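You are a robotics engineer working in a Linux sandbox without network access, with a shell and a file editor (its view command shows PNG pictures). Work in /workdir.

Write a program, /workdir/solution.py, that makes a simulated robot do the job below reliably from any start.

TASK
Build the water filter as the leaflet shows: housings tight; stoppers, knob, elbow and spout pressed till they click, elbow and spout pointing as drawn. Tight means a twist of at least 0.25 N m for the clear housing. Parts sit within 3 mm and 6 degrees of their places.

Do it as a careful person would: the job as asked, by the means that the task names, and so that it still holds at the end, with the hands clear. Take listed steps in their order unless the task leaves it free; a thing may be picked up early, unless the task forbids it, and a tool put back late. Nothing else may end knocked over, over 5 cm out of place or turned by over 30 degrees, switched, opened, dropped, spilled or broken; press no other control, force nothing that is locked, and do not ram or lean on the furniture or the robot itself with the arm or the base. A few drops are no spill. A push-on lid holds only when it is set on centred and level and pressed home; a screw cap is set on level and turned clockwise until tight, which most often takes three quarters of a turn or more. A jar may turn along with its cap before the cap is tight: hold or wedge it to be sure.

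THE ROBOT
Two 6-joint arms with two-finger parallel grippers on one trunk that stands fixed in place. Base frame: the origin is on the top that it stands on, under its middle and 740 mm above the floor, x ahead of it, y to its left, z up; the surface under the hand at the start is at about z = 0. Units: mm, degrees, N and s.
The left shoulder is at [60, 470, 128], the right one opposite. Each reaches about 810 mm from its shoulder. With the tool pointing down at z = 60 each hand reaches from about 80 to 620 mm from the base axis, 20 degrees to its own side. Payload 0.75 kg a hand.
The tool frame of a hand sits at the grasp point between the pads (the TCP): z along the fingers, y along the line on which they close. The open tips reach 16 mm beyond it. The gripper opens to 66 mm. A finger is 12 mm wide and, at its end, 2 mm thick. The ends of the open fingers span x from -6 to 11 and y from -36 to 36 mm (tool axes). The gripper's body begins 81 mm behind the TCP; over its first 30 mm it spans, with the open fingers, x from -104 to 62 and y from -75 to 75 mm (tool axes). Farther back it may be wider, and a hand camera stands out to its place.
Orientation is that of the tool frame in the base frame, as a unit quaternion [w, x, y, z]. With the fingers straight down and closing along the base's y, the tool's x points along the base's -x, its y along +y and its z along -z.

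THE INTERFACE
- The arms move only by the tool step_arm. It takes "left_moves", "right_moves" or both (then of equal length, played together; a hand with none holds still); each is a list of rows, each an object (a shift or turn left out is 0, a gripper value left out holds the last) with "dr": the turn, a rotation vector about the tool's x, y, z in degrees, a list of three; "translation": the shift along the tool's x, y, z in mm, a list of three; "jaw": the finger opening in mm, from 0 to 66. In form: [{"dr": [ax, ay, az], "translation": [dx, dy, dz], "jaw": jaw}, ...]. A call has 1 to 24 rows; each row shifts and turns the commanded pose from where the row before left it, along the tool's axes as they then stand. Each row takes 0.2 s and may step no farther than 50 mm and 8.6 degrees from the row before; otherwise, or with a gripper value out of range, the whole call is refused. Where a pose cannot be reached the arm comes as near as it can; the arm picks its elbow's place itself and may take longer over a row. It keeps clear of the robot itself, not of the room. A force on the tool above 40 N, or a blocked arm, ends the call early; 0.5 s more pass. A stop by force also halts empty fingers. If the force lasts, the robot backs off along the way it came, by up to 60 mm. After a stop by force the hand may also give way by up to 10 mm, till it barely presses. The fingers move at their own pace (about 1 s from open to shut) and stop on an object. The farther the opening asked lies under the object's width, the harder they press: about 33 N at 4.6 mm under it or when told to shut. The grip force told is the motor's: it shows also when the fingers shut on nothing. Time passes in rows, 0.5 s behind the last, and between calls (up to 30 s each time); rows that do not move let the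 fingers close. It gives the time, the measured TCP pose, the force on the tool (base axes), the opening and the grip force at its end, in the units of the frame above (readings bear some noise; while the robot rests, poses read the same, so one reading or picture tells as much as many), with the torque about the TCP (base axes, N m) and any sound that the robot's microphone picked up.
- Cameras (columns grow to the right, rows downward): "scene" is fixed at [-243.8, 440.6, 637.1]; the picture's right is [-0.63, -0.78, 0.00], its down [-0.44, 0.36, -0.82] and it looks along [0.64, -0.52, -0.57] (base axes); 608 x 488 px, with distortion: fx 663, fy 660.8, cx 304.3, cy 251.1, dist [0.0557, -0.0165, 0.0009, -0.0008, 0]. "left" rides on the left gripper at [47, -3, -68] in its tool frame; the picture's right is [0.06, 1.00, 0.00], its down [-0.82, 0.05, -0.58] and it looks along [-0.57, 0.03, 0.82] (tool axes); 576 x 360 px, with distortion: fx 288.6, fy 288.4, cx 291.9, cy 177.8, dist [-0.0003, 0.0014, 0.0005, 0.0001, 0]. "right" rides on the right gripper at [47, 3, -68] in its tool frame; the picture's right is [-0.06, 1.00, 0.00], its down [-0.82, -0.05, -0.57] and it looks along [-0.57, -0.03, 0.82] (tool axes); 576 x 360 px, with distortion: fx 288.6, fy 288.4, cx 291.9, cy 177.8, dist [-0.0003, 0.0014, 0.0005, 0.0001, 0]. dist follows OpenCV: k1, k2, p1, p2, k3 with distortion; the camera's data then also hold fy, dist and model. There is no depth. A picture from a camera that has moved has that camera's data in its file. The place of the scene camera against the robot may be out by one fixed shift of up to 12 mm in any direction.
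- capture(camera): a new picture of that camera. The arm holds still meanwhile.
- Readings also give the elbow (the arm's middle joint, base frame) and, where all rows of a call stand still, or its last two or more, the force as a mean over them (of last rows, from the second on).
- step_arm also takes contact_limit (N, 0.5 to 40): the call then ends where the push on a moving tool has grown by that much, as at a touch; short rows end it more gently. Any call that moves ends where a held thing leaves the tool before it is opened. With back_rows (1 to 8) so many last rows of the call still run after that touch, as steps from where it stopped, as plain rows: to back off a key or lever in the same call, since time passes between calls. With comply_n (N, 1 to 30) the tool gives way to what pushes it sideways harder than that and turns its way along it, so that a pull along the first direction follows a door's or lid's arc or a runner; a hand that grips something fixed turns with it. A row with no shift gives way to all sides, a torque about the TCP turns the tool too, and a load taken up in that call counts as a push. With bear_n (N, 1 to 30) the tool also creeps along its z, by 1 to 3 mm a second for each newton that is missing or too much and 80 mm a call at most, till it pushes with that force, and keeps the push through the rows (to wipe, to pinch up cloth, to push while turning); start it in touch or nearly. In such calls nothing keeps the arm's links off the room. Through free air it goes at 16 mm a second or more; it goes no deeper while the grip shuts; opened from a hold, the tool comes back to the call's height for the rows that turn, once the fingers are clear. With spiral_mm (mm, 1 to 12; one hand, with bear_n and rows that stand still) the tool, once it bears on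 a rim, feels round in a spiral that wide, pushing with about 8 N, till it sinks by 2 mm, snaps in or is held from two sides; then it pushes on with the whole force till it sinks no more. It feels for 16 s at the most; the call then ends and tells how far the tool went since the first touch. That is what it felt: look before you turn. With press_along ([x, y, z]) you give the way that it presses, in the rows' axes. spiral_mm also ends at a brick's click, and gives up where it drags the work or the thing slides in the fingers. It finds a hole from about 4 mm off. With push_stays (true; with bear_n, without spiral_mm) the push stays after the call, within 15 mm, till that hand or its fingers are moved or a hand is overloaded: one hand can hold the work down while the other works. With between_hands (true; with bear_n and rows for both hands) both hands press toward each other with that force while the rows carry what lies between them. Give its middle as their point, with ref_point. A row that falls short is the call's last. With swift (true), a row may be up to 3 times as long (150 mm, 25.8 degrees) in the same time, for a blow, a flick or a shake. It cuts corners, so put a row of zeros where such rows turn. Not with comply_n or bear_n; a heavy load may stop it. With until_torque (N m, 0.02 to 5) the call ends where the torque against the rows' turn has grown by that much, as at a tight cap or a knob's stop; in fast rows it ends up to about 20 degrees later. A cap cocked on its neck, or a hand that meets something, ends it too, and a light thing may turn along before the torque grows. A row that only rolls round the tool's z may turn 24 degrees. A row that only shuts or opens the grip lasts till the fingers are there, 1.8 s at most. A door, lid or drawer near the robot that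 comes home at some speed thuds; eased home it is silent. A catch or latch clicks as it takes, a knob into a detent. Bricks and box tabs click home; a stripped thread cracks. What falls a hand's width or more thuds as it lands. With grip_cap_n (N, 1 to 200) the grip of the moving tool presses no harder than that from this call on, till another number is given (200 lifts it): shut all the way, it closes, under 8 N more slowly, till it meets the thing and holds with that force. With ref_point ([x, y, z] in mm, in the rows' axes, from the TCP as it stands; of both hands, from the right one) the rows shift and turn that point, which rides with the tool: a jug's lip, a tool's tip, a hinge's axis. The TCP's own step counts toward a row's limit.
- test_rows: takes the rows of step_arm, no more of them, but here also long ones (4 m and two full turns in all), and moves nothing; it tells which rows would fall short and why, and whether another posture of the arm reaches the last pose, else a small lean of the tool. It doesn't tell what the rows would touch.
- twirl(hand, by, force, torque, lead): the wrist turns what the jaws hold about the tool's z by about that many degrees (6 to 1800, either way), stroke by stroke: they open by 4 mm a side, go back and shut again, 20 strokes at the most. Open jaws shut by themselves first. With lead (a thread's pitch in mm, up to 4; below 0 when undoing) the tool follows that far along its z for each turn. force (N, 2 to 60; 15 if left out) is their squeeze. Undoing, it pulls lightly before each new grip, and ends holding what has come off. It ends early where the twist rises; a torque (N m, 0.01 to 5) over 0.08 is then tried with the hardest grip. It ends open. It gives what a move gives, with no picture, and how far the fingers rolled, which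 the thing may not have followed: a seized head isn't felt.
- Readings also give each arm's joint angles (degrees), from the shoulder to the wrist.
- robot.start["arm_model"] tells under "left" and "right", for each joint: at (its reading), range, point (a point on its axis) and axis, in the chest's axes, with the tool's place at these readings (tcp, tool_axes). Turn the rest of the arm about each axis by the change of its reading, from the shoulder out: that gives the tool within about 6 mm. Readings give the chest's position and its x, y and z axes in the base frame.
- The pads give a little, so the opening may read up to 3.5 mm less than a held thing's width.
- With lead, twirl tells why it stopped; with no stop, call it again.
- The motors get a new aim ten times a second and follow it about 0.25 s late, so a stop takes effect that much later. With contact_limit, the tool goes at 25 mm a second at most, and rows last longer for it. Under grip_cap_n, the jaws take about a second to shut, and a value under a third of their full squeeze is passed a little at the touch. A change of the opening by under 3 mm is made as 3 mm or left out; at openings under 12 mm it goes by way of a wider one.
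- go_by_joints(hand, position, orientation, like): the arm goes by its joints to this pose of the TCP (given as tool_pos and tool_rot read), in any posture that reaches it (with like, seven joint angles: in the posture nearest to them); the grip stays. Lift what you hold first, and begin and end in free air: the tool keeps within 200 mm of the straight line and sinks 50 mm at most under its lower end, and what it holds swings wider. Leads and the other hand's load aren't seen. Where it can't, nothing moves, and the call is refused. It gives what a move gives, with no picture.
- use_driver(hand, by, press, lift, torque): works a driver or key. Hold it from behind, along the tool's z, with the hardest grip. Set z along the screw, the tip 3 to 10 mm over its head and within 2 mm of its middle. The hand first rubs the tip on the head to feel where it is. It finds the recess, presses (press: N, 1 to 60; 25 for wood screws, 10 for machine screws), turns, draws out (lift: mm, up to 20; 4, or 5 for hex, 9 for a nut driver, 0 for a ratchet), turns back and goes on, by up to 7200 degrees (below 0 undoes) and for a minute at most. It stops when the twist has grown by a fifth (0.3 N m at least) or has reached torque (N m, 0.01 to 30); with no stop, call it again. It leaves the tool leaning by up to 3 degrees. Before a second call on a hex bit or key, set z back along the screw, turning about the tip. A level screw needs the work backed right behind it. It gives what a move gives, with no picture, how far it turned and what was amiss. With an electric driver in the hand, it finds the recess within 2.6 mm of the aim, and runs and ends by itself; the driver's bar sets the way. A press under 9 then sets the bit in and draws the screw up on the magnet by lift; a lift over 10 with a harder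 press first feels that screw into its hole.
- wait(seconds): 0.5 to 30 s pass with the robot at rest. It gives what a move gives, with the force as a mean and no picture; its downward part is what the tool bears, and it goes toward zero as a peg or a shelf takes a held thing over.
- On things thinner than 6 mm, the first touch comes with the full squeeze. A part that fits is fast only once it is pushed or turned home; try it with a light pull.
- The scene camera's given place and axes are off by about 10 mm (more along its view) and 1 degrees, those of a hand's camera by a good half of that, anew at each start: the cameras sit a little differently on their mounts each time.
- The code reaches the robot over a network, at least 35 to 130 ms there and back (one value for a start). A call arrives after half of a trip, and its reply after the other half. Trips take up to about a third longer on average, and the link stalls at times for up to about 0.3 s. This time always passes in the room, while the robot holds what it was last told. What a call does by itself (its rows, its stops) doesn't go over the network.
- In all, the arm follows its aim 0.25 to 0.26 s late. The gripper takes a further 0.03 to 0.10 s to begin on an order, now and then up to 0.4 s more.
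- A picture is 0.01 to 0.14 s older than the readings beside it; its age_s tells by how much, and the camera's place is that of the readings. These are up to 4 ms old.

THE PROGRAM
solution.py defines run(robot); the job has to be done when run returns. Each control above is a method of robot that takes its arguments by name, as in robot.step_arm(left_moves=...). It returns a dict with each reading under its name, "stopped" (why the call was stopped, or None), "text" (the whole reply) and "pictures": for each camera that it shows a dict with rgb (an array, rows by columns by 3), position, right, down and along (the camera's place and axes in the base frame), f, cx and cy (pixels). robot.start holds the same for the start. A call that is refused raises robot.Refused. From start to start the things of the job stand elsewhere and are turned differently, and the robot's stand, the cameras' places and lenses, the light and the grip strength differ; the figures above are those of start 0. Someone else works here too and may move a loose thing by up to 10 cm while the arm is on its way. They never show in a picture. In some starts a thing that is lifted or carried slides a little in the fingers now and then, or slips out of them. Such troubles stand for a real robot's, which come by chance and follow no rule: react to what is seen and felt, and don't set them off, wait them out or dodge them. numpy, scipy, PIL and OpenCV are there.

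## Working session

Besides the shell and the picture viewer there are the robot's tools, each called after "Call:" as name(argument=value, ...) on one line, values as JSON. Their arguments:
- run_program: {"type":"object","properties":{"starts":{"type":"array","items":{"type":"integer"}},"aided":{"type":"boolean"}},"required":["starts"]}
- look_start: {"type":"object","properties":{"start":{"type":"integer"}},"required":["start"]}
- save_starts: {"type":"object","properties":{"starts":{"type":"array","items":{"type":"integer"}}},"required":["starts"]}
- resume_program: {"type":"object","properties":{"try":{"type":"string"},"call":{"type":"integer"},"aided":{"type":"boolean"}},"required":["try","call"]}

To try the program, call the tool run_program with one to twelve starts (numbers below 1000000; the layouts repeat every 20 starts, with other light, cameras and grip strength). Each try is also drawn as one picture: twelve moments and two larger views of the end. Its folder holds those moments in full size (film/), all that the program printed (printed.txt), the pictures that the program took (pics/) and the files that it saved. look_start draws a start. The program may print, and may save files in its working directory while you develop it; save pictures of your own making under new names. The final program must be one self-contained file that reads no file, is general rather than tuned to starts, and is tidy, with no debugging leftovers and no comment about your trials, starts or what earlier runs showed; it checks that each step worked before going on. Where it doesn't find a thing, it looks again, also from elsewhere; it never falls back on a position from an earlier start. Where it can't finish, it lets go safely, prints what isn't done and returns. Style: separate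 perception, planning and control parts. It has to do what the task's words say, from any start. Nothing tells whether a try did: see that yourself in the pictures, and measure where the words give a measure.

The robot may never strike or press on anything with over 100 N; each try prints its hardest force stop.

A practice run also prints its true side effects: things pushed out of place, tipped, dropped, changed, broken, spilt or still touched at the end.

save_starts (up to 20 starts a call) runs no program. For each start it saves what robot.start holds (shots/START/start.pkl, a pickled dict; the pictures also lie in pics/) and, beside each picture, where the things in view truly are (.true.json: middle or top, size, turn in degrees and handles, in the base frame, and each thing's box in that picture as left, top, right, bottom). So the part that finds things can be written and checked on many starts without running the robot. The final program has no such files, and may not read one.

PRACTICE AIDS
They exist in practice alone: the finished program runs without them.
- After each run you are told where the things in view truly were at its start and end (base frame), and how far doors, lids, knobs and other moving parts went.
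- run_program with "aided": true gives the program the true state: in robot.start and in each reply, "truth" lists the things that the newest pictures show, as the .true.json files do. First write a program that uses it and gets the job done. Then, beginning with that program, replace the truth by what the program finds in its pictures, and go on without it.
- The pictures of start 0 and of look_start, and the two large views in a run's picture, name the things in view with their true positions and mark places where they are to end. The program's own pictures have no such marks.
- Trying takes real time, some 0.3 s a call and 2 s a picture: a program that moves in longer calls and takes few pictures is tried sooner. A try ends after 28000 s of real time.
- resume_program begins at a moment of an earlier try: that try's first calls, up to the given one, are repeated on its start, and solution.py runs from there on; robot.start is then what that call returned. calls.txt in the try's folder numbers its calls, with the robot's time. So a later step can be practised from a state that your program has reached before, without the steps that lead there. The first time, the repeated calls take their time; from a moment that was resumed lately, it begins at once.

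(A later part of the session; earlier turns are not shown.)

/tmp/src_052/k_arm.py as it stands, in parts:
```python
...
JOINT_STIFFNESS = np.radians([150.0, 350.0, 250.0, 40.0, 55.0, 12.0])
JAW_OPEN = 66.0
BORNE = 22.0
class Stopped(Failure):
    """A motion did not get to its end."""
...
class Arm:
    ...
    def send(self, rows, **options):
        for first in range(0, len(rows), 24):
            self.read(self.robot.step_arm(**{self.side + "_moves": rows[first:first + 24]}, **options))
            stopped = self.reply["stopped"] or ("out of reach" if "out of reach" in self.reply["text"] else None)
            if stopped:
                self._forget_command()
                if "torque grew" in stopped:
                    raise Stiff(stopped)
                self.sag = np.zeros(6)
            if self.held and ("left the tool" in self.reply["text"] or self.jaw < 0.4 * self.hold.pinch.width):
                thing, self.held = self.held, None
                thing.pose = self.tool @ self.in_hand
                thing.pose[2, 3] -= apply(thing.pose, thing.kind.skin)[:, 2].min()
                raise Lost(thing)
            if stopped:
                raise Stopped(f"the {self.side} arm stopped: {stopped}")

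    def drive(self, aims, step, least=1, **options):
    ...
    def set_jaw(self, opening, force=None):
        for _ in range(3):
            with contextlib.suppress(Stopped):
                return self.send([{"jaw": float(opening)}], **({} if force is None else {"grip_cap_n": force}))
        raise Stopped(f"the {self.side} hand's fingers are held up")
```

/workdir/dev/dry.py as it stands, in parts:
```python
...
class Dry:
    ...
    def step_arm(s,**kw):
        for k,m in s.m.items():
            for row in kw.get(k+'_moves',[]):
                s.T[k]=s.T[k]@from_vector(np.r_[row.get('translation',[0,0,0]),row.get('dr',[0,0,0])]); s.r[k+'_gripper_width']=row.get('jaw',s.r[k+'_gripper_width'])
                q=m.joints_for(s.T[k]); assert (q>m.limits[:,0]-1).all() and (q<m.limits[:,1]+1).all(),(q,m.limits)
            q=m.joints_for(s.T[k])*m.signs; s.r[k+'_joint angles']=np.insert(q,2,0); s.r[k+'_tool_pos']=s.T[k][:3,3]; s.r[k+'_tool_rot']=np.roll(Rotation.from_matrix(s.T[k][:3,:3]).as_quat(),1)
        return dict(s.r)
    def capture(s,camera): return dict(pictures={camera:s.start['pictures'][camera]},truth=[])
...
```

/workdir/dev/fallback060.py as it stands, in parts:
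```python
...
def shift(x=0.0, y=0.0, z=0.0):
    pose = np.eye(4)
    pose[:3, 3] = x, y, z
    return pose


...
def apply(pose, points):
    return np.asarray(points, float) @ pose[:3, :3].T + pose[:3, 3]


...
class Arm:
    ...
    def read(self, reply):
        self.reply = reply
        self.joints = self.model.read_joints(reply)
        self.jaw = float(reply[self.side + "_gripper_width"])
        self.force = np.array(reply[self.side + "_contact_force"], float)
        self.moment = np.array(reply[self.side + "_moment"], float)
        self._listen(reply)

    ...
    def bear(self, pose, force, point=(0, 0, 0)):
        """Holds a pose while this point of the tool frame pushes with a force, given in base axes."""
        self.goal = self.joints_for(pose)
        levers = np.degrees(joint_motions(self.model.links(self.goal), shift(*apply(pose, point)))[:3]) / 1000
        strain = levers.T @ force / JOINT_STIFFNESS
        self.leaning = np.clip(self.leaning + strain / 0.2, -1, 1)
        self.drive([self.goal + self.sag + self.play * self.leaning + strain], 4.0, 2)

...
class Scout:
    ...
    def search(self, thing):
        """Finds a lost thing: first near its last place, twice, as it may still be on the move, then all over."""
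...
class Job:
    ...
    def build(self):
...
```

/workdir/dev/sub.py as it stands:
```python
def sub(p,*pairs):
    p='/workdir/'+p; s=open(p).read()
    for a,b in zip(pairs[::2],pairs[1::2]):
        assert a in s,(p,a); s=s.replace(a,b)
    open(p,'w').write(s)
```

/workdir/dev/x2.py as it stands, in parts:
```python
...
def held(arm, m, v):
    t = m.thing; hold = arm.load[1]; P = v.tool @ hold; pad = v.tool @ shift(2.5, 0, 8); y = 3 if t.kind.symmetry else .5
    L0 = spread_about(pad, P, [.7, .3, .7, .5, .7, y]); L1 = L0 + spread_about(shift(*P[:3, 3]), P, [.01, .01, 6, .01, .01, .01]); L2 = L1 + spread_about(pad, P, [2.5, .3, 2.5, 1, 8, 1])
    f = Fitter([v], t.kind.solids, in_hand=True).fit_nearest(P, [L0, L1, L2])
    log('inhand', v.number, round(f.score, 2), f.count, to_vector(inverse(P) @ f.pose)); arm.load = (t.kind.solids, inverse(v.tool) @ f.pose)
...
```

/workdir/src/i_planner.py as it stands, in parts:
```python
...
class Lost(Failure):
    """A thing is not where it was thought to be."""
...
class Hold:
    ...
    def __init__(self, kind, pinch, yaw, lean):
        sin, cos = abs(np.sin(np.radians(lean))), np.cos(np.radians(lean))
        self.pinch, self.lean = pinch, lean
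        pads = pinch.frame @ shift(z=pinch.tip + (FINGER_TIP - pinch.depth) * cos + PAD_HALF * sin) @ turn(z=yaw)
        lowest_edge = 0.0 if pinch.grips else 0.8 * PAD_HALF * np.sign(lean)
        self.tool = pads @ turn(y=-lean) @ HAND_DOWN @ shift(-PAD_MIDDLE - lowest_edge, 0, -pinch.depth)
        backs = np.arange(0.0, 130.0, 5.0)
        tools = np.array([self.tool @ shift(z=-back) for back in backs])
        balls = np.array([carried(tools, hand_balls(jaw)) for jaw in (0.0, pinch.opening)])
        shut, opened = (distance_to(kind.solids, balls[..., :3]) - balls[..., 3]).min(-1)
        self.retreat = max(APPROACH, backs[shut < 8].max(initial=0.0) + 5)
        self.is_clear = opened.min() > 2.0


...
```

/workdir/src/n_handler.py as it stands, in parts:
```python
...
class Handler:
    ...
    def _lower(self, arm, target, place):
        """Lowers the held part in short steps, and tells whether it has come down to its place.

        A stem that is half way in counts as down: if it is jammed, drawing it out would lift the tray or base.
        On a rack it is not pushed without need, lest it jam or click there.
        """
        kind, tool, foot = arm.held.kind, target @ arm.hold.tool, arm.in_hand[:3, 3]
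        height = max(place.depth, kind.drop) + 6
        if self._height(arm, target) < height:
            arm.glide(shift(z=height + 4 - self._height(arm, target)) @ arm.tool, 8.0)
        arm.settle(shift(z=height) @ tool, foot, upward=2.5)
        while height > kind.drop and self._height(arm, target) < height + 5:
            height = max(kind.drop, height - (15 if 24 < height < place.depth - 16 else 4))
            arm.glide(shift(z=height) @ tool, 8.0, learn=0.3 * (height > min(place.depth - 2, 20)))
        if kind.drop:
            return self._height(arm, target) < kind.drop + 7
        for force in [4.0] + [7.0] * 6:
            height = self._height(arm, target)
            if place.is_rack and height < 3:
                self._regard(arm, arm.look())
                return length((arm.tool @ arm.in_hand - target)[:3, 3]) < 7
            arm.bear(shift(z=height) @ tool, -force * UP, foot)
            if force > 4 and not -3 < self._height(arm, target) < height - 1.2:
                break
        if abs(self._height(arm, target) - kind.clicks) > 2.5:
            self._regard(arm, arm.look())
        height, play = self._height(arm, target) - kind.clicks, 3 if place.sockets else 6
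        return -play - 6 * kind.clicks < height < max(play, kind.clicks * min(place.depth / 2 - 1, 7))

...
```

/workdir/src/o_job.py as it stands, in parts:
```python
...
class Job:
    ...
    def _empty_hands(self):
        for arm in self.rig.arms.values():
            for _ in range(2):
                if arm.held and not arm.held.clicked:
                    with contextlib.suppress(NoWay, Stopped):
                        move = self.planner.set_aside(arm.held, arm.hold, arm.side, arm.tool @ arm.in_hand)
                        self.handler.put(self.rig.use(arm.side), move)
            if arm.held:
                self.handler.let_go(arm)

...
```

```bash
cd /workdir; for s in 350 351 352 353 354 355 356 357; do echo "== $s snaps $(grep -c 'heard.*snap' runs/063_start$s/log.txt)"; grep "FAILURE\|BLOCKED\|POKE\|SEARCH\|ANEW\|DROP" runs/063_start$s/log.txt | cut -c1-170; done; n=$(grep -n "MOVE spout" runs/063_start350/log.txt | head -1 | cut -d: -f1); tail -n +$n runs/063_start350/log.txt | cut -c1-190
```

```text
== 350 snaps 6
[340] FAILURE Lost('the base is not where it was') ['_bring', 'put', '_aim', '_find_seat']
[340] SEARCH base [344.2 -44.1  33.5] y-30 t0 TRUE [345. -45.  33.] y150.0 t0
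[851]   lower BLOCKED [-0.7 -0.2 15.4] f [-2.2  3.   7.4]
[874] FAILURE Lost('the elbow is not where it was') ['_bring', 'put', '_press', 'bear', 'drive', 'send']
[874] SEARCH elbow [461.  -59.3  17.6] y151 t4 TRUE [475. -69.  52.] y147.0 t0
[955]   lower BLOCKED [ 0.5 -4.5 19.1] f [-3.5 -7.5 20.4]
[957] FAILURE NoWay('the right arm cannot reach the pose') ['_bring', 'put', '_aim', 'joints_for']
[972]   lower BLOCKED [ 7.7 -2.2 22.4] f [ 1.4 -2.2  1.3]
== 351 snaps 3
[200] FAILURE Lost('the orange cartridge is not where it was') ['_bring', 'put', 'travel', 'follow', 'drive', 'send']
[200] SEARCH orange cartridge [438.2 287.6  44.9] y150 t1 TRUE [444. 289.  49.] y-89.0 t0
[526] FAILURE Lost('the housing is not where it was') ['_bring', 'put', 'travel', 'follow', 'drive', 'send']
[526] SEARCH housing [ 448.  -435.2   68.2] y-104 t1 TRUE [ 448. -429.   75.] y-105.0 t1
[605] FAILURE NoWay('no grasp brings the housing to its seat') ['_bring', 'next_move', '_make_room']
[615] FAILURE NoWay('no grasp brings the housing to its seat') ['_bring', 'next_move', '_make_room']
[625] FAILURE NoWay('no grasp brings the housing to its seat') ['_bring', 'next_move', '_make_room']
[635] FAILURE NoWay('no grasp brings the housing to its seat') ['_bring', 'next_move', '_make_room']
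[645] FAILURE NoWay('no grasp brings the housing to its seat') ['_bring', 'next_move', '_make_room']
[655] FAILURE NoWay('no grasp brings the housing to its seat') ['_bring', 'next_move', '_make_room']
[665] FAILURE NoWay('no grasp brings the housing to its seat') ['_bring', 'next_move', '_make_room']
[675] FAILURE NoWay('no grasp brings the housing to its seat') ['_bring', 'next_move', '_make_room']
== 352 snaps 6
[131] FAILURE Lost('the ring is not where it was') ['_bring', 'put', 'travel', 'follow', 'drive', 'send']
[131] SEARCH ring [283.4  86.5   5.4] y30 t8 TRUE [290. 100.  14.] y168.0 t2
[666] FAILURE Lost('the knob is not where it was') ['_bring', 'take', '_grip']
[666] SEARCH knob [ 250.5 -383.8   12.8] y-180 t0 TRUE [ 262. -328.   13.] y126.0 t0
== 353 snaps 6
== 354 snaps 6
[168]   lower BLOCKED [-1.1 -0.7 18.7] f [-3.7 -4.3 12.1]
[180]   lower BLOCKED [-0.  -1.  18.8] f [ 4.4  1.3 15.1]
[192]   lower BLOCKED [ 0.4  0.1 18.3] f [-4.1 -2.8 11.2]
[202]   lower BLOCKED [-1.9 -1.1 18.4] f [ 0.6 -0.8 16.3]
[330]   lower BLOCKED [0.1 0.1 5.7] f [ 5.2  2.8 16.6]
[853] ANEW [-0.2  0.2 -1.3  0.3 -0.2  0. ] 8.3
== 355 snaps 6
== 356 snaps 6
[277] FAILURE NoWay('the stopper has shifted too far in the fingers') ['_bring', 'put', '_aim']
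== 357 snaps 6
[637]   lower BLOCKED [ 0.7 -2.2  8.1] f [-0.2 -2.   6.1]
[676] FAILURE Lost('the elbow is not where it was') ['_bring', 'take', '_grip']
[676] SEARCH elbow [ 385.2 -246.6   13. ] y-120 t90 TRUE [ 406. -310.   12.] y-121.0 t90
[761]   lower BLOCKED [ 0.1 -0.5  8.3] f [1.5 7.1 5.1]
[775]   lower BLOCKED [ 0.3  0.1 10.5] f [2.  7.6 3.5]
[786]   lower BLOCKED [-2.2  1.2 11.7] f [-1.6  0.7  5.4]
[926] MOVE spout [ 410.1 -394.2   77.4] y-90 t4 right w9 lean30 cost9.6 -> [260.8  53.   34.3] d16.0,16.0 1562s
[931]   track v124 q1.13 n519 [-0.6  0.3  0.5] [-0.3  0.2  0.2]
[939]   grip jaw 8.4 33.4 off [-0.9  0.2 -1.4] 
[944]   inhand v125 q1.18 n318 [ 0.  -0.2  0.9] [-2.1 -4.2  2.5]
[944]   socket 0.78 n33 [-0.  -0.1 -0. ] [-0. -0.  0.]
[954]   bear 7.0 [260.1  51.1  54. ] f [-3.5 -7.5 20.4]
[955]   inhand v126 q1.07 n305 [ 1.1 -2.6 -0.6] [-2.4 -0.1  5.8]
[955]   lower BLOCKED [ 0.5 -4.5 19.1] f [-3.5 -7.5 20.4]
[957]   inhand v127 q1.17 n332 [ 1.6 -1.2 -0.4] [-1.1 -1.2  4.5]
[957]   socket 0.77 n113 [ 0.8 -0.5 -0.8] [ 0.   0.  -0.1]
[957] FAILURE NoWay('the right arm cannot reach the pose') ['_bring', 'put', '_aim', 'joints_for']
[962]   inhand v128 q1.32 n332 [-0.4 -0.3 -0.4] [-0.4  0.1 -0.3]
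[962]   socket 0.67 n182 [-1.3  0.1  0.4] [ 0.  -0.  -0.1]
[971]   bear 7.0 [ 417.1 -442.8   29.9] f [ 1.4 -2.2  1.3]
[972]   inhand v129 q1.26 n334 [-0.1 -0.  -0.1] [-0.1  0.   0. ]
[972]   lower BLOCKED [ 7.7 -2.2 22.4] f [ 1.4 -2.2  1.3]
[974]   inhand v130 q1.27 n332 [-0.1 -0.  -0.1] [-0.1  0.  -0. ]
[974]   socket 0.74 n168 [-1.1  0.2  0. ] [-0.1 -0.  -0.2]
[987]   inhand v131 q1.09 n333 [-0.2 -0.  -0. ] [-0.   0.2 -0.1]
[987]   lower ok [0.1 0.4 1.6] f [ 2.1 -0.9  4.7]
[991]   track v132 q1.05 n483 [-0.5  0.9 -0.4] [0.3 0.2 0.7]
[991]   put spout [ 376.7 -413.3   80.8] y-39 t0 sure 
[999]   find v135 r30 base ['0.90  [341.7 -43.4  33.5] y-30 t0']
[999] EXAMINE True base [341.7 -43.4  33.5] y-30 t0 TRUE [344. -43.  33.] y150.0 t0
[1006]   find v138 r30 right tray ['1.13  [ 397.6 -349.8    6.9] y-180 t0']
[1006] EXAMINE True right tray [ 397.6 -349.8    6.5] y-180 t0 
[1006] MOVE spout [ 376.7 -413.3   80.8] y-39 t0 right w9 lean30 cost11.0 -> [260.9  53.2  34.3] d16.0,16.0 1670s
[1010]   track v139 q0.92 n490 [-1.1  0.1  0.2] [-0.8  0.3 -0.7]
[1015]   grip jaw 8.4 33.0 off [-0.8  0.1 -2.1] 
[1021]   inhand v140 q1.15 n296 [-2.   0.   0.7] [-0.2  1.9  0.1]
[1021]   socket 0.81 n90 [ 0.2 -1.2  0.2] [-0.1 -0.1  0. ]
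[1035] << heard: snap
[1035]   bear 7.0 [259.9  52.6  34.9] f [-2.  -7.2 15.6]
[1035]   lower ok [-1.2  0.6  0.4] f [-2.  -7.2 15.6]
[1044]   socket 0.68 n390 [0.3 1.6 0.4] [-0.  -0.   0.1]
[1045]   rollfit v143 q1.14 n726 [ 0.6 -0.4  0.3] [-0.1  0.1 -9. ]
[1045]   ROLL -9.18  TRUE [344. -43.  33.] y150.0 t0
[1049]   track v144 q0.97 n385 [-0.1  0.2 -0.1] [ 0.1 -0.2  1. ]
[1049]   put spout [297.5  32.1 108.5] y151 t0 sure 
[1057]   find v147 r30 spout ['1.16  [294.   27.2 108.5] y141 t1']
[1057]   socket 0.78 n450 [-0.1  0.4  0.3] [-0.  -0.  -0.1]
[1057] EXAMINE True spout [293.9  27.4 108.5] y140 t1 
[1058] END 1764s cpu 241s views 148
```

```bash
cd /workdir && cat > dev/t2.py <<'E'
import glob,re
for f in sorted(glob.glob('runs/05[6-9]_*/log.txt')+glob.glob('runs/06*/log.txt')):
    out=[];cur=None
    for l in open(f):
        m=re.search(r'MOVE (\w+).* (left|right) (w\S+) lean(\S+) .*-> \[(.*)\]',l)
        if m:
            z=float(m.group(5).split()[2]); cur=m.group(1) if m.group(1) in('spout','elbow') and 32<z<35 else None
            if cur: out.append(f'| {cur[:2]} {m.group(3)} l{m.group(4)}')
        elif cur:
            if 'heard: snap' in l: out.append('SNAP')
            elif 'lower ok' in l: out.append('ok%s/%sN'%tuple(x.split()[2] for x in re.findall(r'\[([^\]]*)\]',l)[1:3]))
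            elif 'BLOCKED' in l: out.append('blk')
            elif 'ROLL' in l: out.append('r'+l.split()[2])
            elif 'ANEW' in l: out.append('anew')
    print(f[5:-8].replace('_start',':'),' '.join(out))
E
python3 dev/t2.py | cut -c1-210; awk -F'[][]' '$2>=820 && $2<=926' runs/063_start350/log.txt | cut -c1-170
```

```text
057:140 | el w18 l-20 ok3./9.7N r-0.01 SNAP | sp w9 l20 ok2./8.5N r3.73 r1.19 anew r2.16 r0.32 SNAP
057:148 | el w18 l-20 ok2.2/8.7N r0.14 SNAP | sp w9 l10 ok1.1/8.2N r-2.14 r0.64 anew r2.83 r-0.93 SNAP
057:154 | el w18 l20 ok1.9/9.3N r0.33 SNAP | sp w9 l30 ok2./14.8N r3.64 r-0.47 anew r0.98 SNAP
057:260 | el w18 l-20 ok2.4/9.5N r-0.16 SNAP | sp w9 l20 ok1.9/12.2N r-0.32 anew r2.65 r-0.25 SNAP
057:262 | el w18 l-20 ok1.8/9.4N r0.02 SNAP | sp w9 l20 ok0.4/8.4N r0.16 SNAP
057:268 | el w18 l-20 ok2.1/7.6N r-0.08 SNAP | sp w9 l20 ok1.9/9.8N r-2.11 r1.33 anew r-1.5 r-1.1 SNAP
057:270 | el w18 l35 blk blk blk
057:274 | el w35 l-10 ok1.8/12.2N SNAP | sp w9 l30 | sp w9 l40 ok1.3/10.N r1.38 r0.08 anew r1.68 r-0.85 SNAP
058:154 | el w18 l20 ok2./10.5N r0.57 SNAP | sp w9 l40 ok1.1/8.5N r-1.53 r0.93 anew r3.71 r0.65 SNAP
058:268 | el w18 l20 ok1./6.8N r0.25 SNAP | sp w9 l10 ok0.8/15.6N r-0.49 anew r-1.54 r-0.42 SNAP
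058:270 | el w18 l35 ok1.2/7.2N r0.64 SNAP | sp w9 l30 ok-0.2/5.5N r2.48 r-4.0 r-0.23 SNAP
058:280 | el w18 l-20 ok2.3/13.6N r-0.52 SNAP | sp w9 l20 | sp w9 l20 ok0.3/13.8N r0.19 anew r-3.97 r-0.86 SNAP
058:281 | el w18 l-20 ok2.2/7.4N r0.08 SNAP | sp w9 l10 ok1./10.2N r-2.12 r-0.22 SNAP
058:288 | el w18 l-20 ok1.6/10.2N r0.35 SNAP | sp w9 l10 ok0.4/13.9N r-5.12 r-0.54 anew r-0.21 SNAP
058:290 | el w18 l35 ok1.1/5.5N r-1.29 r-0.43 SNAP | sp w9 l30 blk ok2./5.8N r-3.82 r0.7 SNAP
058:294 | el w18 l-20 ok3.3/11.5N r-0.65 SNAP | sp w9 l30 ok1.4/9.8N r7.32 r0.47 anew r1.9 r1.27 SNAP
059:302 | el w18 l-20 ok1.9/10.N r-0.09 SNAP | sp w9 l20 ok2./12.2N r0.11 SNAP
059:303 | el w35 l-30 ok1.8/8.6N SNAP | sp w9 l20 ok0.9/7.9N r0.36 SNAP
059:304 | el w35 l-10 ok2.1/9.6N SNAP | sp w9 l10 ok3./7.2N r-0.64 SNAP
059:305 | el w35 l-10 ok2./7.8N SNAP | sp w9 l10 ok-1.5/9.6N r3.97 r0.45 SNAP
059:306 | el w18 l20 ok1.7/11.N r0.3 SNAP | sp w9 l20 ok0./10.N r4.0 r-1.5 r-0.2 SNAP
059:307 | el w18 l-30 ok2.4/11.N r-1.7 r-0.51 SNAP | sp w9 l10 ok1.6/11.7N r1.9 r-0.52 SNAP
059:309 | el w35 l-10 ok2.3/8.7N SNAP | sp w9 l10 ok3./9.8N r1.58 r0.53 SNAP
059:311 | el w18 l-20 ok2.4/12.4N r0.16 SNAP | sp w9 l30 ok1.6/10.6N r-0.62 SNAP
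060:312 | el w18 l-30 ok1.9/12.5N r-0.32 SNAP | sp w9 l10 ok2.3/14.2N r0.57 SNAP
060:313 | el w18 l-5 ok2.4/8.2N r0.44 SNAP | sp w9 l10 blk ok1.2/10.N r2.17 r0.01 SNAP
060:315 | el w18 l-5 ok1.7/11.5N r0.6 SNAP | sp w9 l10 ok1.7/7.8N r-0.45 SNAP
060:316 | el w18 l-20 ok1.5/12.2N r0.79 SNAP | sp w9 l10 ok2.5/7.1N r0.44 SNAP
060:317 | el w35 l20 ok1.6/11.3N SNAP | sp w9 l10 ok2.4/5.2N r1.44 r-1.21 SNAP
060:318 | el w35 l-10 ok2.2/10.5N SNAP | sp w9 l10 ok2.2/5.5N r-2.01 r-0.52 SNAP
060:319 | el w18 l-35 ok2.2/12.N r0.18 SNAP | sp w9 l10 ok1.9/13.7N r0.23 SNAP
060:321 | el w18 l-20 ok2.8/10.1N r0.16 SNAP | sp w9 l10 ok1.5/10.2N r-0.32 SNAP
062:300 | el w18 l-10 ok2.5/11.3N r0.62 SNAP | sp w9 l20 ok3.3/11.4N r6.19 r-0.22 anew r-0.01 SNAP
062:301 | el w18 l25 ok2.6/13.9N r-0.35 SNAP | sp w9 l10 | sp w9 l10 ok0.1/12.3N r-1.45 r0.76 SNAP
062:308 | el w18 l-10 ok2.3/11.2N r0.38 SNAP
062:310 | el w18 l35 ok3.8/8.6N r13.57 r-1.73 r0.5 SNAP | sp w9 l30 ok2.9/4.1N | sp w9 l30 ok0.3/11.6N r-5.45 r0.03 SNAP
062:314 | el w18 l10 ok2.6/10.3N r-0.57 SNAP | sp w9 l30 ok2.6/13.7N r5.29 r-0.25 anew r-0.23 SNAP
062:320 | el w18 l-30 | el w18 l-10 ok2.3/5.1N r0.25 SNAP | sp w9 l20 ok1.6/8.5N r0.93 anew r1.19 SNAP
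063:350 | el w18 l35 blk ok3.4/6.4N r-2.37 r-0.64 SNAP | sp w9 l30 blk blk ok1.6/4.7N | sp w9 l30 SNAP ok0.4/15.6N r-9.18
063:351 
063:352 | el w18 l-30 ok1.2/11.9N r-0.31 SNAP | sp w9 l10 ok1.5/13.N r-0.38 SNAP
063:353 | el w18 l-5 ok2.3/9.N r0.62 SNAP | sp w9 l10 ok2./9.9N r-2.04 r-0.67 SNAP
063:354 | el w18 l-20 ok2.8/10.N r-0.36 SNAP | sp w9 l40 ok2.1/5.8N r-0.16 anew r-0.11 SNAP
063:355 | el w18 l-5 ok1.8/7.2N r0.3 SNAP | sp w9 l10 ok2.7/10.2N r0.96 SNAP
063:356 | el w18 l-20 ok2.1/10.3N r-0.11 SNAP | sp w9 l10 ok1.5/9.5N r-1.62 r-0.53 SNAP
063:357 | el w35 l20 blk blk blk ok2.3/6.5N SNAP | sp w9 l10 ok1.8/3.6N r0.09 SNAP
[824]   inhand v98 q1.02 n159 [-0.2 -0.   0.1] [-0.1  0.2  0.2]
[824]   lower ok [-0.4 -1.5  2.2] f [-0.7 -1.3  4. ]
[828]   track v99 q1.18 n165 [ 0.6 -1.6  1.3] [ 0.2 -0.1  0.2]
[828]   put elbow [259.1  43.3  56.7] y70 t0 sure TRUE [262.  44.  58.] y70.0 t0
[828] MOVE elbow [259.1  43.3  56.7] y70 t0 left w18 lean35 cost12.6 -> [465.8 -64.8  32.5] d12.0,12.0 1383s
[833]   track v100 q1.09 n153 [-0.5 -0.   0.3] [ 0.  -0.2  0.6]
[838]   grip jaw 16.5 33.1 off [-0.8  0.1  0.8] TRUE [262.  44.  58.] y70.0 t2
[843]   inhand v101 q0.97 n158 [-2.9  1.5  2.4] [ 1.9  3.9 -0.2]
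[843]   socket 0.81 n229 [0.4 1.2 0.1] [0.  0.  0.2]
[850]   bear 7.0 [464.7 -63.5  47.4] f [-2.2  3.   7.4]
[851]   inhand v102 q0.82 n159 [ 0.8 -0.4  0.6] [-0.6 -1.2 -2. ]
[851]   lower BLOCKED [-0.7 -0.2 15.4] f [-2.2  3.   7.4]
[853]   inhand v103 q0.86 n154 [ 5.1 -4.2 -1.2] [-2.8 -4.4 -1.4]
[853]   socket 0.81 n255 [ 0.3 -0.2  0.2] [0.  0.  0.1]
[865]   bear 7.0 [465.6 -63.6  36.2] f [-1.5  1.4  6.4]
[865]   lower ok [-1.   0.4  3.4] f [-1.5  1.4  6.4]
[866]   rollfit v104 q0.79 n163 [-0.7  1.   1.3] [-1.6 -1.8 -2.3]
[866]   ROLL -2.37 TRUE [474. -68.  56.] y149.0 t7 TRUE [344. -44.  33.] y150.0 t0
[868]   rollfit v105 q0.82 n163 [-0.8  1.   1.3] [-1.6 -1.7 -0.1]
[868]   ROLL -0.64 TRUE [474. -68.  56.] y150.0 t7 TRUE [344. -44.  33.] y150.0 t0
[869]   bear 12.0 [465.7 -63.6  36.1] f [ 6.  -7.5  9.3]
[870]   bear 17.0 [465.3 -63.3  36. ] f [ 3.  -5.2 13.5]
[871]   bear 22.0 [464.4 -62.4  35.8] f [ 2.1 -0.3 16.5]
[872]   bear 26.0 [463.3 -61.2  34.6] f [  8.5 -11.5  22.1]
[873]   bear 30.0 [461.1 -59.6  30.2] f [ 12.4 -16.   23.8]
[874] << heard: snap | stopped in row 3 (left hand): the held thing left the tool; the commanded pose is now the measured one
[874] FAILURE Lost('the elbow is not where it was') ['_bring', 'put', '_press', 'bear', 'drive', 'send']
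[874] SEARCH elbow [461.  -59.3  17.6] y151 t4 TRUE [475. -69.  52.] y147.0 t0
[882]   find v108 r200.0 elbow ['0.88  [473.7 -68.3  50.8] y149 t0', '0.51  [459.  -63.   59.3] y-14 t155']
[892]   find v111 r30 elbow ['1.08  [474.  -69.2  51.5] y148 t0']
[892] EXAMINE True elbow [474.  -69.2  51.5] y148 t0 TRUE [475. -69.  52.] y147.0 t0
[900]   find v114 r30 base ['0.92  [341.5 -43.4  33.4] y-30 t0']
[900] EXAMINE True base [341.5 -43.4  33.5] y-30 t0 TRUE [344. -43.  33.] y150.0 t0
[907]   find v117 r30 right tray ['1.13  [ 398.1 -349.7    6.8] y-180 t0']
[907] EXAMINE True right tray [ 398.1 -349.7    6.5] y-180 t0 
[918]   find v120 r30 elbow ['1.07  [473.9 -69.2  51.8] y147 t0']
[918]   socket 0.79 n609 [ 0.3 -0.4  0.2] [0.  0.  0.1]
[918] EXAMINE True elbow [474.2 -69.6  51.8] y147 t0 TRUE [475. -69.  52.] y147.0 t0
[926]   find v123 r30 base ['0.92  [341.7 -43.5  33.4] y-30 t0']
[926] EXAMINE True base [341.7 -43.5  33.5] y-30 t0 TRUE [344. -43.  33.] y150.0 t0
[926] MOVE spout [ 410.1 -394.2   77.4] y-90 t4 right w9 lean30 cost9.6 -> [260.8  53.   34.3] d16.0,16.0 1562s
```

```bash
cd /workdir && python3 - <<'E'
exec(open('/workdir/dev/sub.py').read())
sub('src/n_handler.py','''        On a rack it is not pushed without need, lest it jam or click there.
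''','''        On a rack, or before it points the right way, it is not pushed without need, lest it jam or click.
''','''            arm.bear(shift(z=height) @ tool, -force * UP, foot)
            if force > 4 and''','''            if kind.symmetry == 360 and place.sockets and height < 3.5:
                break
            arm.bear(shift(z=height) @ tool, -force * UP, foot)
            if force > 4 and''')
E
awk -F'[][]' '$2>=508 && $2<=616' runs/063_start351/log.txt | cut -c1-220; sed -n '520,545p' runs/063_start351/calls.txt | tr '\n' ';'
```

```text
[509]   windup 1100 True [-18, 18, 48]
[509]   stroke left 330.0 lean 0 free [10 10 10  5  7  3  6  5  2  1  8  9 13  4]
[511] SCREWED 1100.18
[511] MOVE housing [ 447.9 -439.1   72. ] y180 t0 right w50.5 lean-40 cost8.8 -> [359.9  76.   46. ] d0.0,104.0 808s
[514]   track v68 q1.23 n598 [-1.6  0.8 -1.3] [-0. -0.  0.]
[523]   grip jaw 50.0 32.5 off [-0.4  0.3  1.1] TRUE [ 445. -434.   72.] y-90.0 t0
[526] << stopped in row 1 (right hand): the held thing left the tool; the commanded pose is now the measured one
[526] FAILURE Lost('the housing is not where it was') ['_bring', 'put', 'travel', 'follow', 'drive', 'send']
[526] SEARCH housing [ 448.  -435.2   68.2] y-104 t1 TRUE [ 448. -429.   75.] y-105.0 t1
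[529] << stopped in row 1 (right hand): the held thing left the tool; the commanded pose is now the measured one
[535]   find v71 r200.0 housing ['0.67  [ 268.1 -354.2   29.8] y90 t90']
[542]   find v74 r30 housing []
[542] EXAMINE False housing [ 268.1 -354.2   29.8] y90 t90 TRUE [192.  -2. 105.] y49.0 t0
[551]   find v77 r200.0 housing ['0.62  [ 264.4 -354.3   30.8] y-89 t90']
[558]   find v80 r30 housing []
[558] EXAMINE False housing [ 264.4 -354.3   30.8] y-89 t90 TRUE [192.  -2. 105.] y49.0 t0
[565]   find v83 r200.0 housing ['0.55  [ 430.7 -205.7   25.3] y176 t93']
[573]   find v86 r30 housing []
[573] EXAMINE False housing [ 430.7 -205.7   25.3] y176 t93 TRUE [278.  38. 105.] y-35.0 t0
[579]   find v89 r200.0 housing []
[586]   find v92 r200.0 housing ['1.21  [ 584.2 -602.7   23.3] y-116 t91']
[594]   find v95 r30 housing ['1.18  [ 584.1 -602.9   22.1] y-110 t92']
[594] EXAMINE True housing [ 584.1 -602.9   22.1] y-110 t92 TRUE [ 582. -599.   26.] y158.0 t90
[605]   find v98 r30 base ['0.98  [290.2   3.3  33.4] y-154 t0']
[605] EXAMINE True base [290.2   3.3  33.5] y-154 t0 TRUE [293.   7.  33.] y25.0 t0
[605] FAILURE NoWay('no grasp brings the housing to its seat') ['_bring', 'next_move', '_make_room']
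[615]   find v101 r30 base ['0.93  [290.4   3.6  33.4] y-154 t0']
[615] EXAMINE True base [290.4   3.6  33.5] y-154 t0 TRUE [293.   7.  33.] y25.0 t0
[615] FAILURE NoWay('no grasp brings the housing to its seat') ['_bring', 'next_move', '_make_room']
520 821.8 s step_arm;521 822.5 s step_arm;522 823.4 s step_arm;523 825.0 s step_arm;524 826.3 s step_arm;525 827.1 s step_arm;526 828.4 s step_arm;527 829.5 s step_arm;528 835.0 s step_arm;529 836.5 s step_arm;530 838.1 s step_arm;531 838.2 s capture;532 842.5 s step_arm;533 842.6 s capture;534 846.8 s step_arm;535 846.9 s capture;536 854.7 s step_arm;537 855.7 s step_arm;538 855.8 s capture;539 858.0 s step_arm;540 858.1 s capture;541 860.7 s step_arm;542 860.8 s capture;543 863.5 s step_arm;544 868.9 s step_arm;545 869.9 s step_arm;
```

View /workdir/runs/063_start351/film.png

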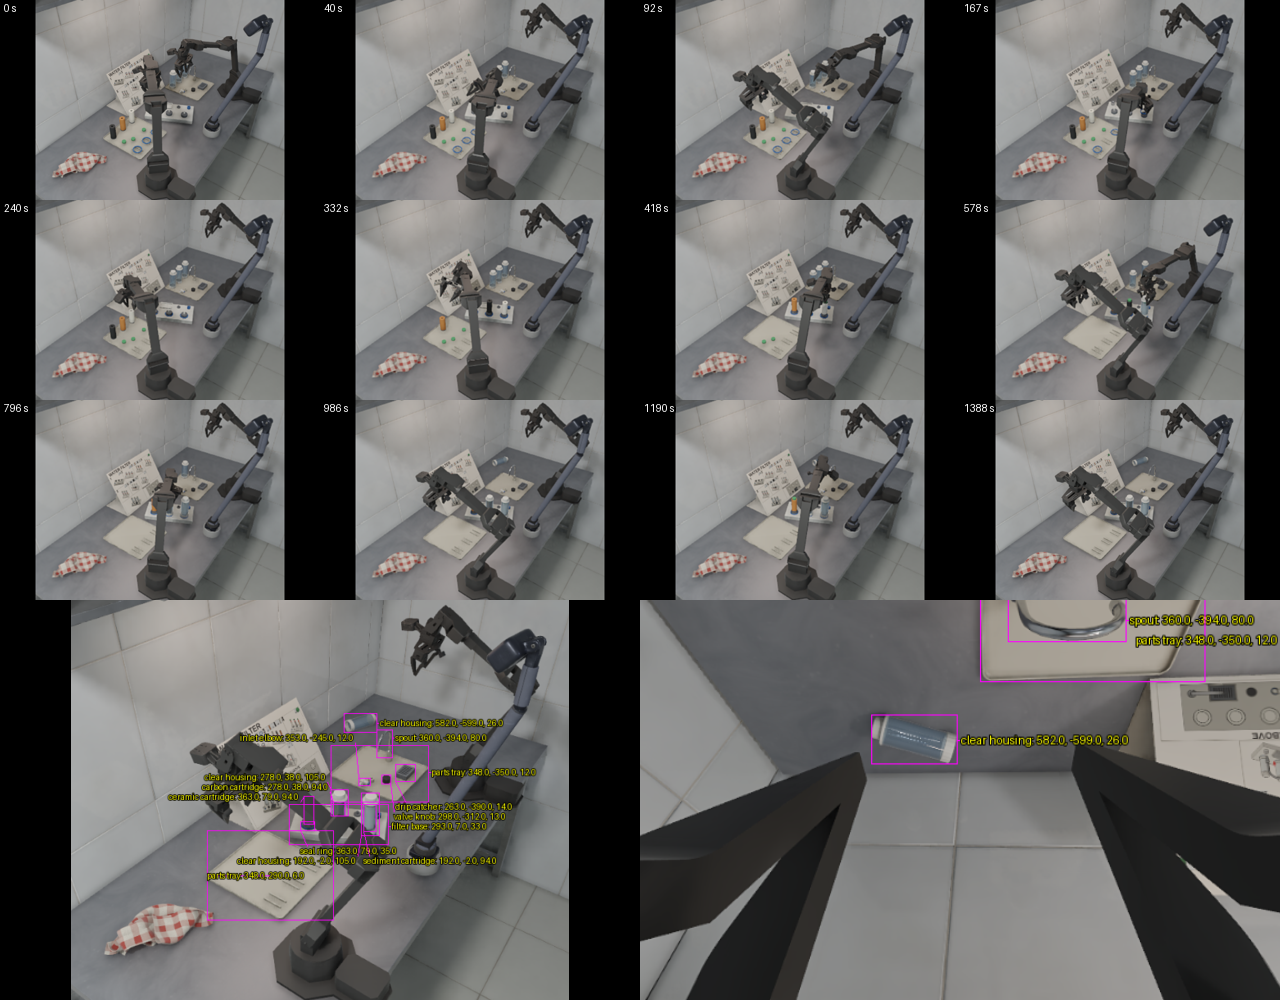

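```bash
cd /workdir && python3 - <<'E'
exec(open('/workdir/dev/sub.py').read())
sub('src/k_arm.py','''            if self.held and ("left the tool" in self.reply["text"] or self.jaw < 0.4 * self.hold.pinch.width):
                thing, self.held = self.held, None
                thing.pose = self.tool @ self.in_hand
                thing.pose[2, 3] -= apply(thing.pose, thing.kind.skin)[:, 2].min()
                raise Lost(thing)
            if stopped:
                raise Stopped(f"the {self.side} arm stopped: {stopped}")
''','''            if self.held and ("left the tool" in self.reply["text"] or self.jaw < JAW_SHUT):
                self._report_slip()
            if stopped:
                raise Stopped(f"the {self.side} arm stopped: {stopped}")

    def _report_slip(self):
        """Feels whether the fingers are empty, or have caught the part again in another place."""
        thing, self.held = self.held, None
        self.set_jaw(0)
        if self.jaw > JAW_SHUT:
            self.held, self.hold.is_known = thing, False
            raise Stopped(f"the {thing.kind.name} has slipped in the fingers")
        thing.pose = self.tool @ self.in_hand
        thing.pose[2, 3] -= apply(thing.pose, thing.kind.skin)[:, 2].min()
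        raise Lost(thing)
''','JAW_OPEN = 66.0','JAW_OPEN, JAW_SHUT = 66.0, 1.5')
sub('src/i_planner.py','''        self.pinch, self.lean = pinch, lean
''','''        self.pinch, self.lean, self.is_known = pinch, lean, True
''')
sub('src/o_job.py','if arm.held and not arm.held.clicked:','if arm.held and arm.hold.is_known and not arm.held.clicked:')
E
grep -n "arm.held = \|\.held, .* = \|arm.hold = " src/*.py; sed -n 60,100p dev/rec.py; grep -n "send" dev/rec.py; grep -h "grip jaw" runs/06*/log.txt | awk '{print $4}' | sort -n | head -5
```

```text
src/k_arm.py:26:        self.work, self.held, self.hold = None, None, None
src/k_arm.py:105:            self.held, self.hold.is_known = thing, False
src/n_handler.py:59:        arm.held, arm.hold = thing, copy.copy(hold)
src/n_handler.py:66:        thing.pose, thing.sure, arm.held = arm.tool @ arm.in_hand, False, None
src/n_handler.py:87:        arm.held = None
src/n_handler.py:268:        arm.held = None
_wrap(Handler, 'screw', lambda r, *a: log('SCREWED', r))
_wrap(Handler, 'press_home', lambda r, *a: log('POKE', a[1].clicked))
for _n in ('pressing_stance', 'steering_stance'): _wrap(Planner, _n, lambda m, s, t, _n=_n: log('STANCE', _n[:5], pstr(t), 'askew', min(askew(t, q) for q in s.world.seats(t.kind)), m.side, f'w{m.hold.pinch.width} lean{m.hold.lean} cost{m.cost:.1f}'))
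_wrap(Scout, 'examine', lambda r, s, t, *a: log('EXAMINE', r, pstr(t), tstr(t)))
_wrap(Scout, 'search', None, lambda s, t: log('SEARCH', pstr(t), tstr(t)))
_wrap(Job, '_recover', None, lambda s, e: log('FAILURE', repr(e), [f.name for f in _tb.extract_tb(e.__traceback__) if f.name != 'g'][2:]))
def _snapshot(job, *a):
    arms = [dict({k: getattr(a, k) for k in ('command', 'goal', 'sag', 'leaning', 'joints', 'jaw')}, E=a.model.errors, M=a.model.nominal_mount) for a in job.rig.arms.values()]
    _pickle.dump((_N['calls'], [(t.kind.name, t.pose, t.mounted, t.sure) for t in job.world.things], arms, [[(k.name, p) for k, p in s] for s in job.open_steps]), _SNAPS); _SNAPS.flush()
_SNAPS = open('snaps.pkl', 'wb'); _wrap(Job, '_advance', None, _snapshot)
_wrap(Job, '__init__', lambda r, s, robot: _N.update(job=s))
def restore(robot, folder, call):
    f = open(f'/workdir/runs/{folder}/snaps.pkl', 'rb'); K = {k.name: k for k in list(_G.values()) + CARTRIDGES if isinstance(k, Kind)}
    while (d := _pickle.load(f))[0] < call: pass
    assert d[0] == call, d[0]
    robot.start = _pickle.load(open('/workdir/shots/0/start.pkl', 'rb')); job = Job(robot); W = job.world; W.things = []; _N['calls'] = call
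    for n, p, m, s in [e for e in d[1] if e[0] in K]: t = W.add(K[n], p); t.mounted, t.sure = m, s
    for a, s in zip(job.rig.arms.values(), d[2]): a.model.nominal_mount = s.pop('M'); a.model.set_errors(s.pop('E')); a.__dict__.update(s)
    job.open_steps = [[(K[n], p) for n, p in s] for s in d[3]]; return job
_run = run
def run(robot):
    robot = Rec(robot); t = _time.process_time()
    try:
        if not RESUME: return _run(robot)
        job = restore(robot, *RESUME); EXPERIMENT(job); job.stand_clear()
    except GiveUp as e: log('GIVEUP', e)
    except Exception: log(_tb.format_exc()); print('dev: exception')
    finally: log('END', f"{_N['t']:.0f}s cpu {_time.process_time() - t:.0f}s views {_N['views']}")
MAX_CALLS = 1700; RESUME = None; EXPERIMENT = Job.build
0.0
0.0
8.2
8.2
8.2
```

```bash
cd /workdir && cat > dev/exp.py <<'E'
RESUME=('063_start351', 511)
def EXPERIMENT(job):
    del job.open_steps[4:]
    job.build()
E
```

```text
(no output)
```

Call:
resume_program(try="063_start351", call=511, aided=true)

```text
start 351: the program ran to its end; ended at 1104 s after 105 calls; force stops 0; side effects: none; picture: runs/064_start351/film.png
truly, at the start (base frame, mm): filter base middle [293.0, 7.0, 33.0], turned 26.0 degrees; seal ring middle [266.0, 374.0, 14.0], turned -90.0 degrees; sediment cartridge middle [443.0, 206.0, 49.0], turned -90.0 degrees; seal ring middle [266.0, 290.0, 14.0], turned -90.0 degrees; carbon cartridge middle [443.0, 374.0, 49.0], turned -90.0 degrees; seal ring middle [266.0, 206.0, 14.0], turned -90.0 degrees; ceramic cartridge middle [443.0, 290.0, 49.0], turned -90.0 degrees; drip catcher middle [263.0, -390.0, 14.0], turned -90.0 degrees; green stopper middle [363.0, 374.0, 13.0], turned -90.0 degrees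; clear housing middle [446.0, -266.0, 72.0], turned -90.0 degrees; green stopper middle [334.0, 327.0, 13.0], turned 64.0 degrees; clear housing middle [446.0, -350.0, 72.0], turned -90.0 degrees; green stopper middle [331.0, 231.0, 13.0], turned -13.0 degrees; clear housing middle [446.0, -434.0, 72.0], turned -90.0 degrees; inlet elbow middle [353.0, -245.0, 12.0], turned 6.0 degrees; valve knob middle [298.0, -312.0, 13.0], turned 121.0 degrees
truly, at the end (base frame, mm): filter base middle [293.0, 7.0, 33.0], turned 25.0 degrees; seal ring middle [363.0, 79.0, 35.0], turned 29.0 degrees; sediment cartridge middle [192.0, -2.0, 94.0], turned -124.0 degrees; seal ring middle [192.0, -2.0, 35.0], turned -20.0 degrees; carbon cartridge middle [278.0, 38.0, 94.0], turned 131.0 degrees; seal ring middle [278.0, 39.0, 35.0], turned -35.0 degrees; ceramic cartridge middle [363.0, 79.0, 94.0], turned 117.0 degrees; drip catcher middle [263.0, -390.0, 14.0], turned -90.0 degrees; clear housing middle [278.0, 38.0, 105.0], turned -35.0 degrees; green stopper middle [363.0, 79.0, 140.0], turned -98.0 degrees; clear housing middle [192.0, -2.0, 105.0], turned 49.0 degrees; clear housing middle [666.0, -420.0, 26.0], turned -9.0 degrees; inlet elbow middle [353.0, -245.0, 12.0], turned 6.0 degrees; valve knob middle [298.0, -312.0, 13.0], turned 121.0 degrees; spout middle [360.0, -394.0, 80.0], turned -90.0 degrees; leaflet middle [593.0, -30.0, 133.0], turned -90.0 degrees
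```

```bash
cd /workdir; d=$(ls -d runs/064*); echo $d; head -50 $d/log.txt | cut -c1-190
```

```text
runs/064_start351
[511] MOVE housing [ 447.9 -439.1   72. ] y180 t0 right w50.5 lean-40 cost8.8 -> [359.9  76.   46. ] d0.0,104.0 0s
[514]   track v0 q1.16 n598 [-1.   0.9 -1.8] [ 0. -0.  0.]
[522]   grip jaw 50.0 32.8 off [-0.6  0.2  0.9] TRUE [ 446. -434.   72.] y-90.0 t0
[525] << stopped in row 1 (right hand): the held thing left the tool; the commanded pose is now the measured one
[526] FAILURE Lost('the housing is not where it was') ['_bring', 'put', 'travel', 'follow', 'drive', 'send', '_report_slip']
[526] SEARCH housing [ 449.6 -434.8   68.2] y-104 t0 TRUE [ 666. -420.   26.] y-9.0 t90
[535]   find v3 r200.0 housing ['0.63  [ 268.2 -353.6   29.8] y91 t90']
[542]   find v6 r30 housing []
[542] EXAMINE False housing [ 268.2 -353.6   29.8] y91 t90 TRUE [192.  -2. 105.] y49.0 t0
[551]   find v9 r200.0 housing ['0.66  [ 268.5 -353.6   29.8] y91 t90']
[558]   find v12 r30 housing []
[558] EXAMINE False housing [ 268.5 -353.6   29.8] y91 t90 TRUE [192.  -2. 105.] y49.0 t0
[565]   find v15 r200.0 housing ['1.05  [ 667.  -422.5   23.6] y-102 t90', '0.61  [ 427.8 -202.9   21.7] y-2 t89']
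[575]   find v18 r30 housing ['1.14  [ 667.9 -422.4   22.2] y-105 t89']
[575] EXAMINE True housing [ 667.9 -422.4   22.2] y-105 t89 TRUE [ 666. -420.   26.] y-9.0 t90
[586]   find v21 r30 base ['0.94  [290.3   3.3  33.4] y-154 t0']
[586] EXAMINE True base [290.3   3.3  33.5] y-154 t0 TRUE [293.   7.  33.] y25.0 t0
[586] FAILURE NoWay('no grasp brings the housing to its seat') ['_bring', 'next_move', '_make_room']
[596]   find v24 r30 base ['0.95  [290.3   3.4  33.4] y-154 t0']
[596] EXAMINE True base [290.3   3.4  33.5] y-154 t0 TRUE [293.   7.  33.] y25.0 t0
[596] FAILURE NoWay('no grasp brings the housing to its seat') ['_bring', 'next_move', '_make_room']
[606]   find v27 r30 base ['0.88  [290.7   3.7  33.4] y-154 t0']
[606] EXAMINE True base [290.7   3.7  33.5] y-154 t0 TRUE [293.   7.  33.] y25.0 t0
[606] FAILURE NoWay('no grasp brings the housing to its seat') ['_bring', 'next_move', '_make_room']
[616]   find v30 r30 base ['0.96  [290.3   3.5  33.4] y-154 t0']
[616] EXAMINE True base [290.3   3.5  33.5] y-154 t0 TRUE [293.   7.  33.] y25.0 t0
[616] FAILURE NoWay('no grasp brings the housing to its seat') ['_bring', 'next_move', '_make_room']
[616] GIVEUP no grasp brings the housing to its seat
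[616] END 1104s cpu 178s views 31
```

```bash
cd /workdir && sed -n '520,530p' runs/064_start351/calls.txt | tr '\n' ';'; head -20 runs/064_start351/calls.txt | tr '\n' ';'; cat > dev/exp.py <<'E'
def run(robot):
    def show(tag, r):
        tr = [(t.get('middle'), {k: v for k, v in t.items() if k not in ('name','middle','box','size')}) for t in r.get('truth', []) if 'housing' in t.get('name', '') and t['middle'][1] < -200]
        print(tag, r['time'], r['right_tool_pos'], r['right_gripper_width'], r['right_gripper_force'], r['right_contact_force'], r['stopped'], str(tr)[:200])
    show('start', robot.start); print(robot.start['text'][:300])
    r = robot.step_arm(right_moves=[{'jaw': 62.0}]); show('open', r)
    r = robot.capture(camera='right'); r = robot.wait(seconds=1); show('wait', r)
E
```

```text
520 821.7 s step_arm;521 822.5 s step_arm;522 824.0 s step_arm;523 825.2 s step_arm;524 826.1 s step_arm;525 827.5 s step_arm;526 828.4 s step_arm;527 829.4 s step_arm;528 834.8 s step_arm;529 835.7 s step_arm;530 837.3 s step_arm;1 3.2 s step_arm;2 6.6 s step_arm;3 6.7 s capture;4 9.5 s step_arm;5 9.6 s capture;6 13.6 s step_arm;7 13.6 s capture;8 19.3 s step_arm;9 20.3 s step_arm;10 20.3 s capture;11 25.9 s step_arm;12 28.5 s step_arm;13 28.6 s capture;14 32.6 s step_arm;15 32.7 s capture;16 35.0 s step_arm;17 35.1 s capture;18 39.9 s step_arm;19 40.0 s capture;20 45.7 s step_arm;
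```

Call:
resume_program(try="063_start351", call=526, aided=true)

```text
start 351: the program crashed; ended at 832 s after 0 calls; force stops 0; side effects: filter housing2 is still touched; picture: runs/065_start351/film.png
truly, at the start (base frame, mm): filter base middle [293.0, 7.0, 33.0], turned 26.0 degrees; seal ring middle [266.0, 374.0, 14.0], turned -90.0 degrees; sediment cartridge middle [443.0, 206.0, 49.0], turned -90.0 degrees; seal ring middle [266.0, 290.0, 14.0], turned -90.0 degrees; carbon cartridge middle [443.0, 374.0, 49.0], turned -90.0 degrees; seal ring middle [266.0, 206.0, 14.0], turned -90.0 degrees; ceramic cartridge middle [443.0, 290.0, 49.0], turned -90.0 degrees; drip catcher middle [263.0, -390.0, 14.0], turned -90.0 degrees; green stopper middle [363.0, 374.0, 13.0], turned -90.0 degrees; clear housing middle [446.0, -266.0, 72.0], turned -90.0 degrees; green stopper middle [334.0, 327.0, 13.0], turned 64.0 degrees; clear housing middle [446.0, -350.0, 72.0], turned -90.0 degrees; green stopper middle [331.0, 231.0, 13.0], turned -13.0 degrees; clear housing middle [446.0, -434.0, 72.0], turned -90.0 degrees; inlet elbow middle [353.0, -245.0, 12.0], turned 6.0 degrees; valve knob middle [298.0, -312.0, 13.0], turned 121.0 degrees
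truly, at the end (base frame, mm): filter base middle [293.0, 7.0, 33.0], turned 25.0 degrees; seal ring middle [363.0, 79.0, 35.0], turned 29.0 degrees; sediment cartridge middle [192.0, -2.0, 94.0], turned -124.0 degrees; seal ring middle [192.0, -2.0, 35.0], turned -20.0 degrees; carbon cartridge middle [278.0, 38.0, 94.0], turned 131.0 degrees; seal ring middle [278.0, 39.0, 35.0], turned -35.0 degrees; ceramic cartridge middle [363.0, 79.0, 94.0], turned 117.0 degrees; drip catcher middle [263.0, -390.0, 14.0], turned -90.0 degrees; clear housing middle [278.0, 38.0, 105.0], turned -35.0 degrees; green stopper middle [363.0, 79.0, 140.0], turned -98.0 degrees; clear housing middle [192.0, -2.0, 105.0], turned 49.0 degrees; clear housing middle [328.0, 42.0, 291.0], turned 53.0 degrees; inlet elbow middle [353.0, -245.0, 12.0], turned 6.0 degrees; valve knob middle [298.0, -312.0, 13.0], turned 121.0 degrees; spout middle [360.0, -394.0, 80.0], turned -90.0 degrees; leaflet middle [593.0, -30.0, 133.0], turned -90.0 degrees
Traceback (most recent call last):
  File "/workdir/dev/exp.py", line 5, in run
    show('start', robot.start); print(robot.start['text'][:300])
    ~~~~^^^^^^^^^^^^^^^^^^^^^^
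  File "/workdir/dev/exp.py", line 3, in show
    tr = [(t.get('middle'), {k: v for k, v in t.items() if k not in ('name','middle','box','size')}) for t in r.get('truth', []) if 'housing' in t.get('name', '') and t['middle'][1] < -200]
                                                                                                                                                                       ~^^^^^^^^^^
KeyError: 'middle'
```

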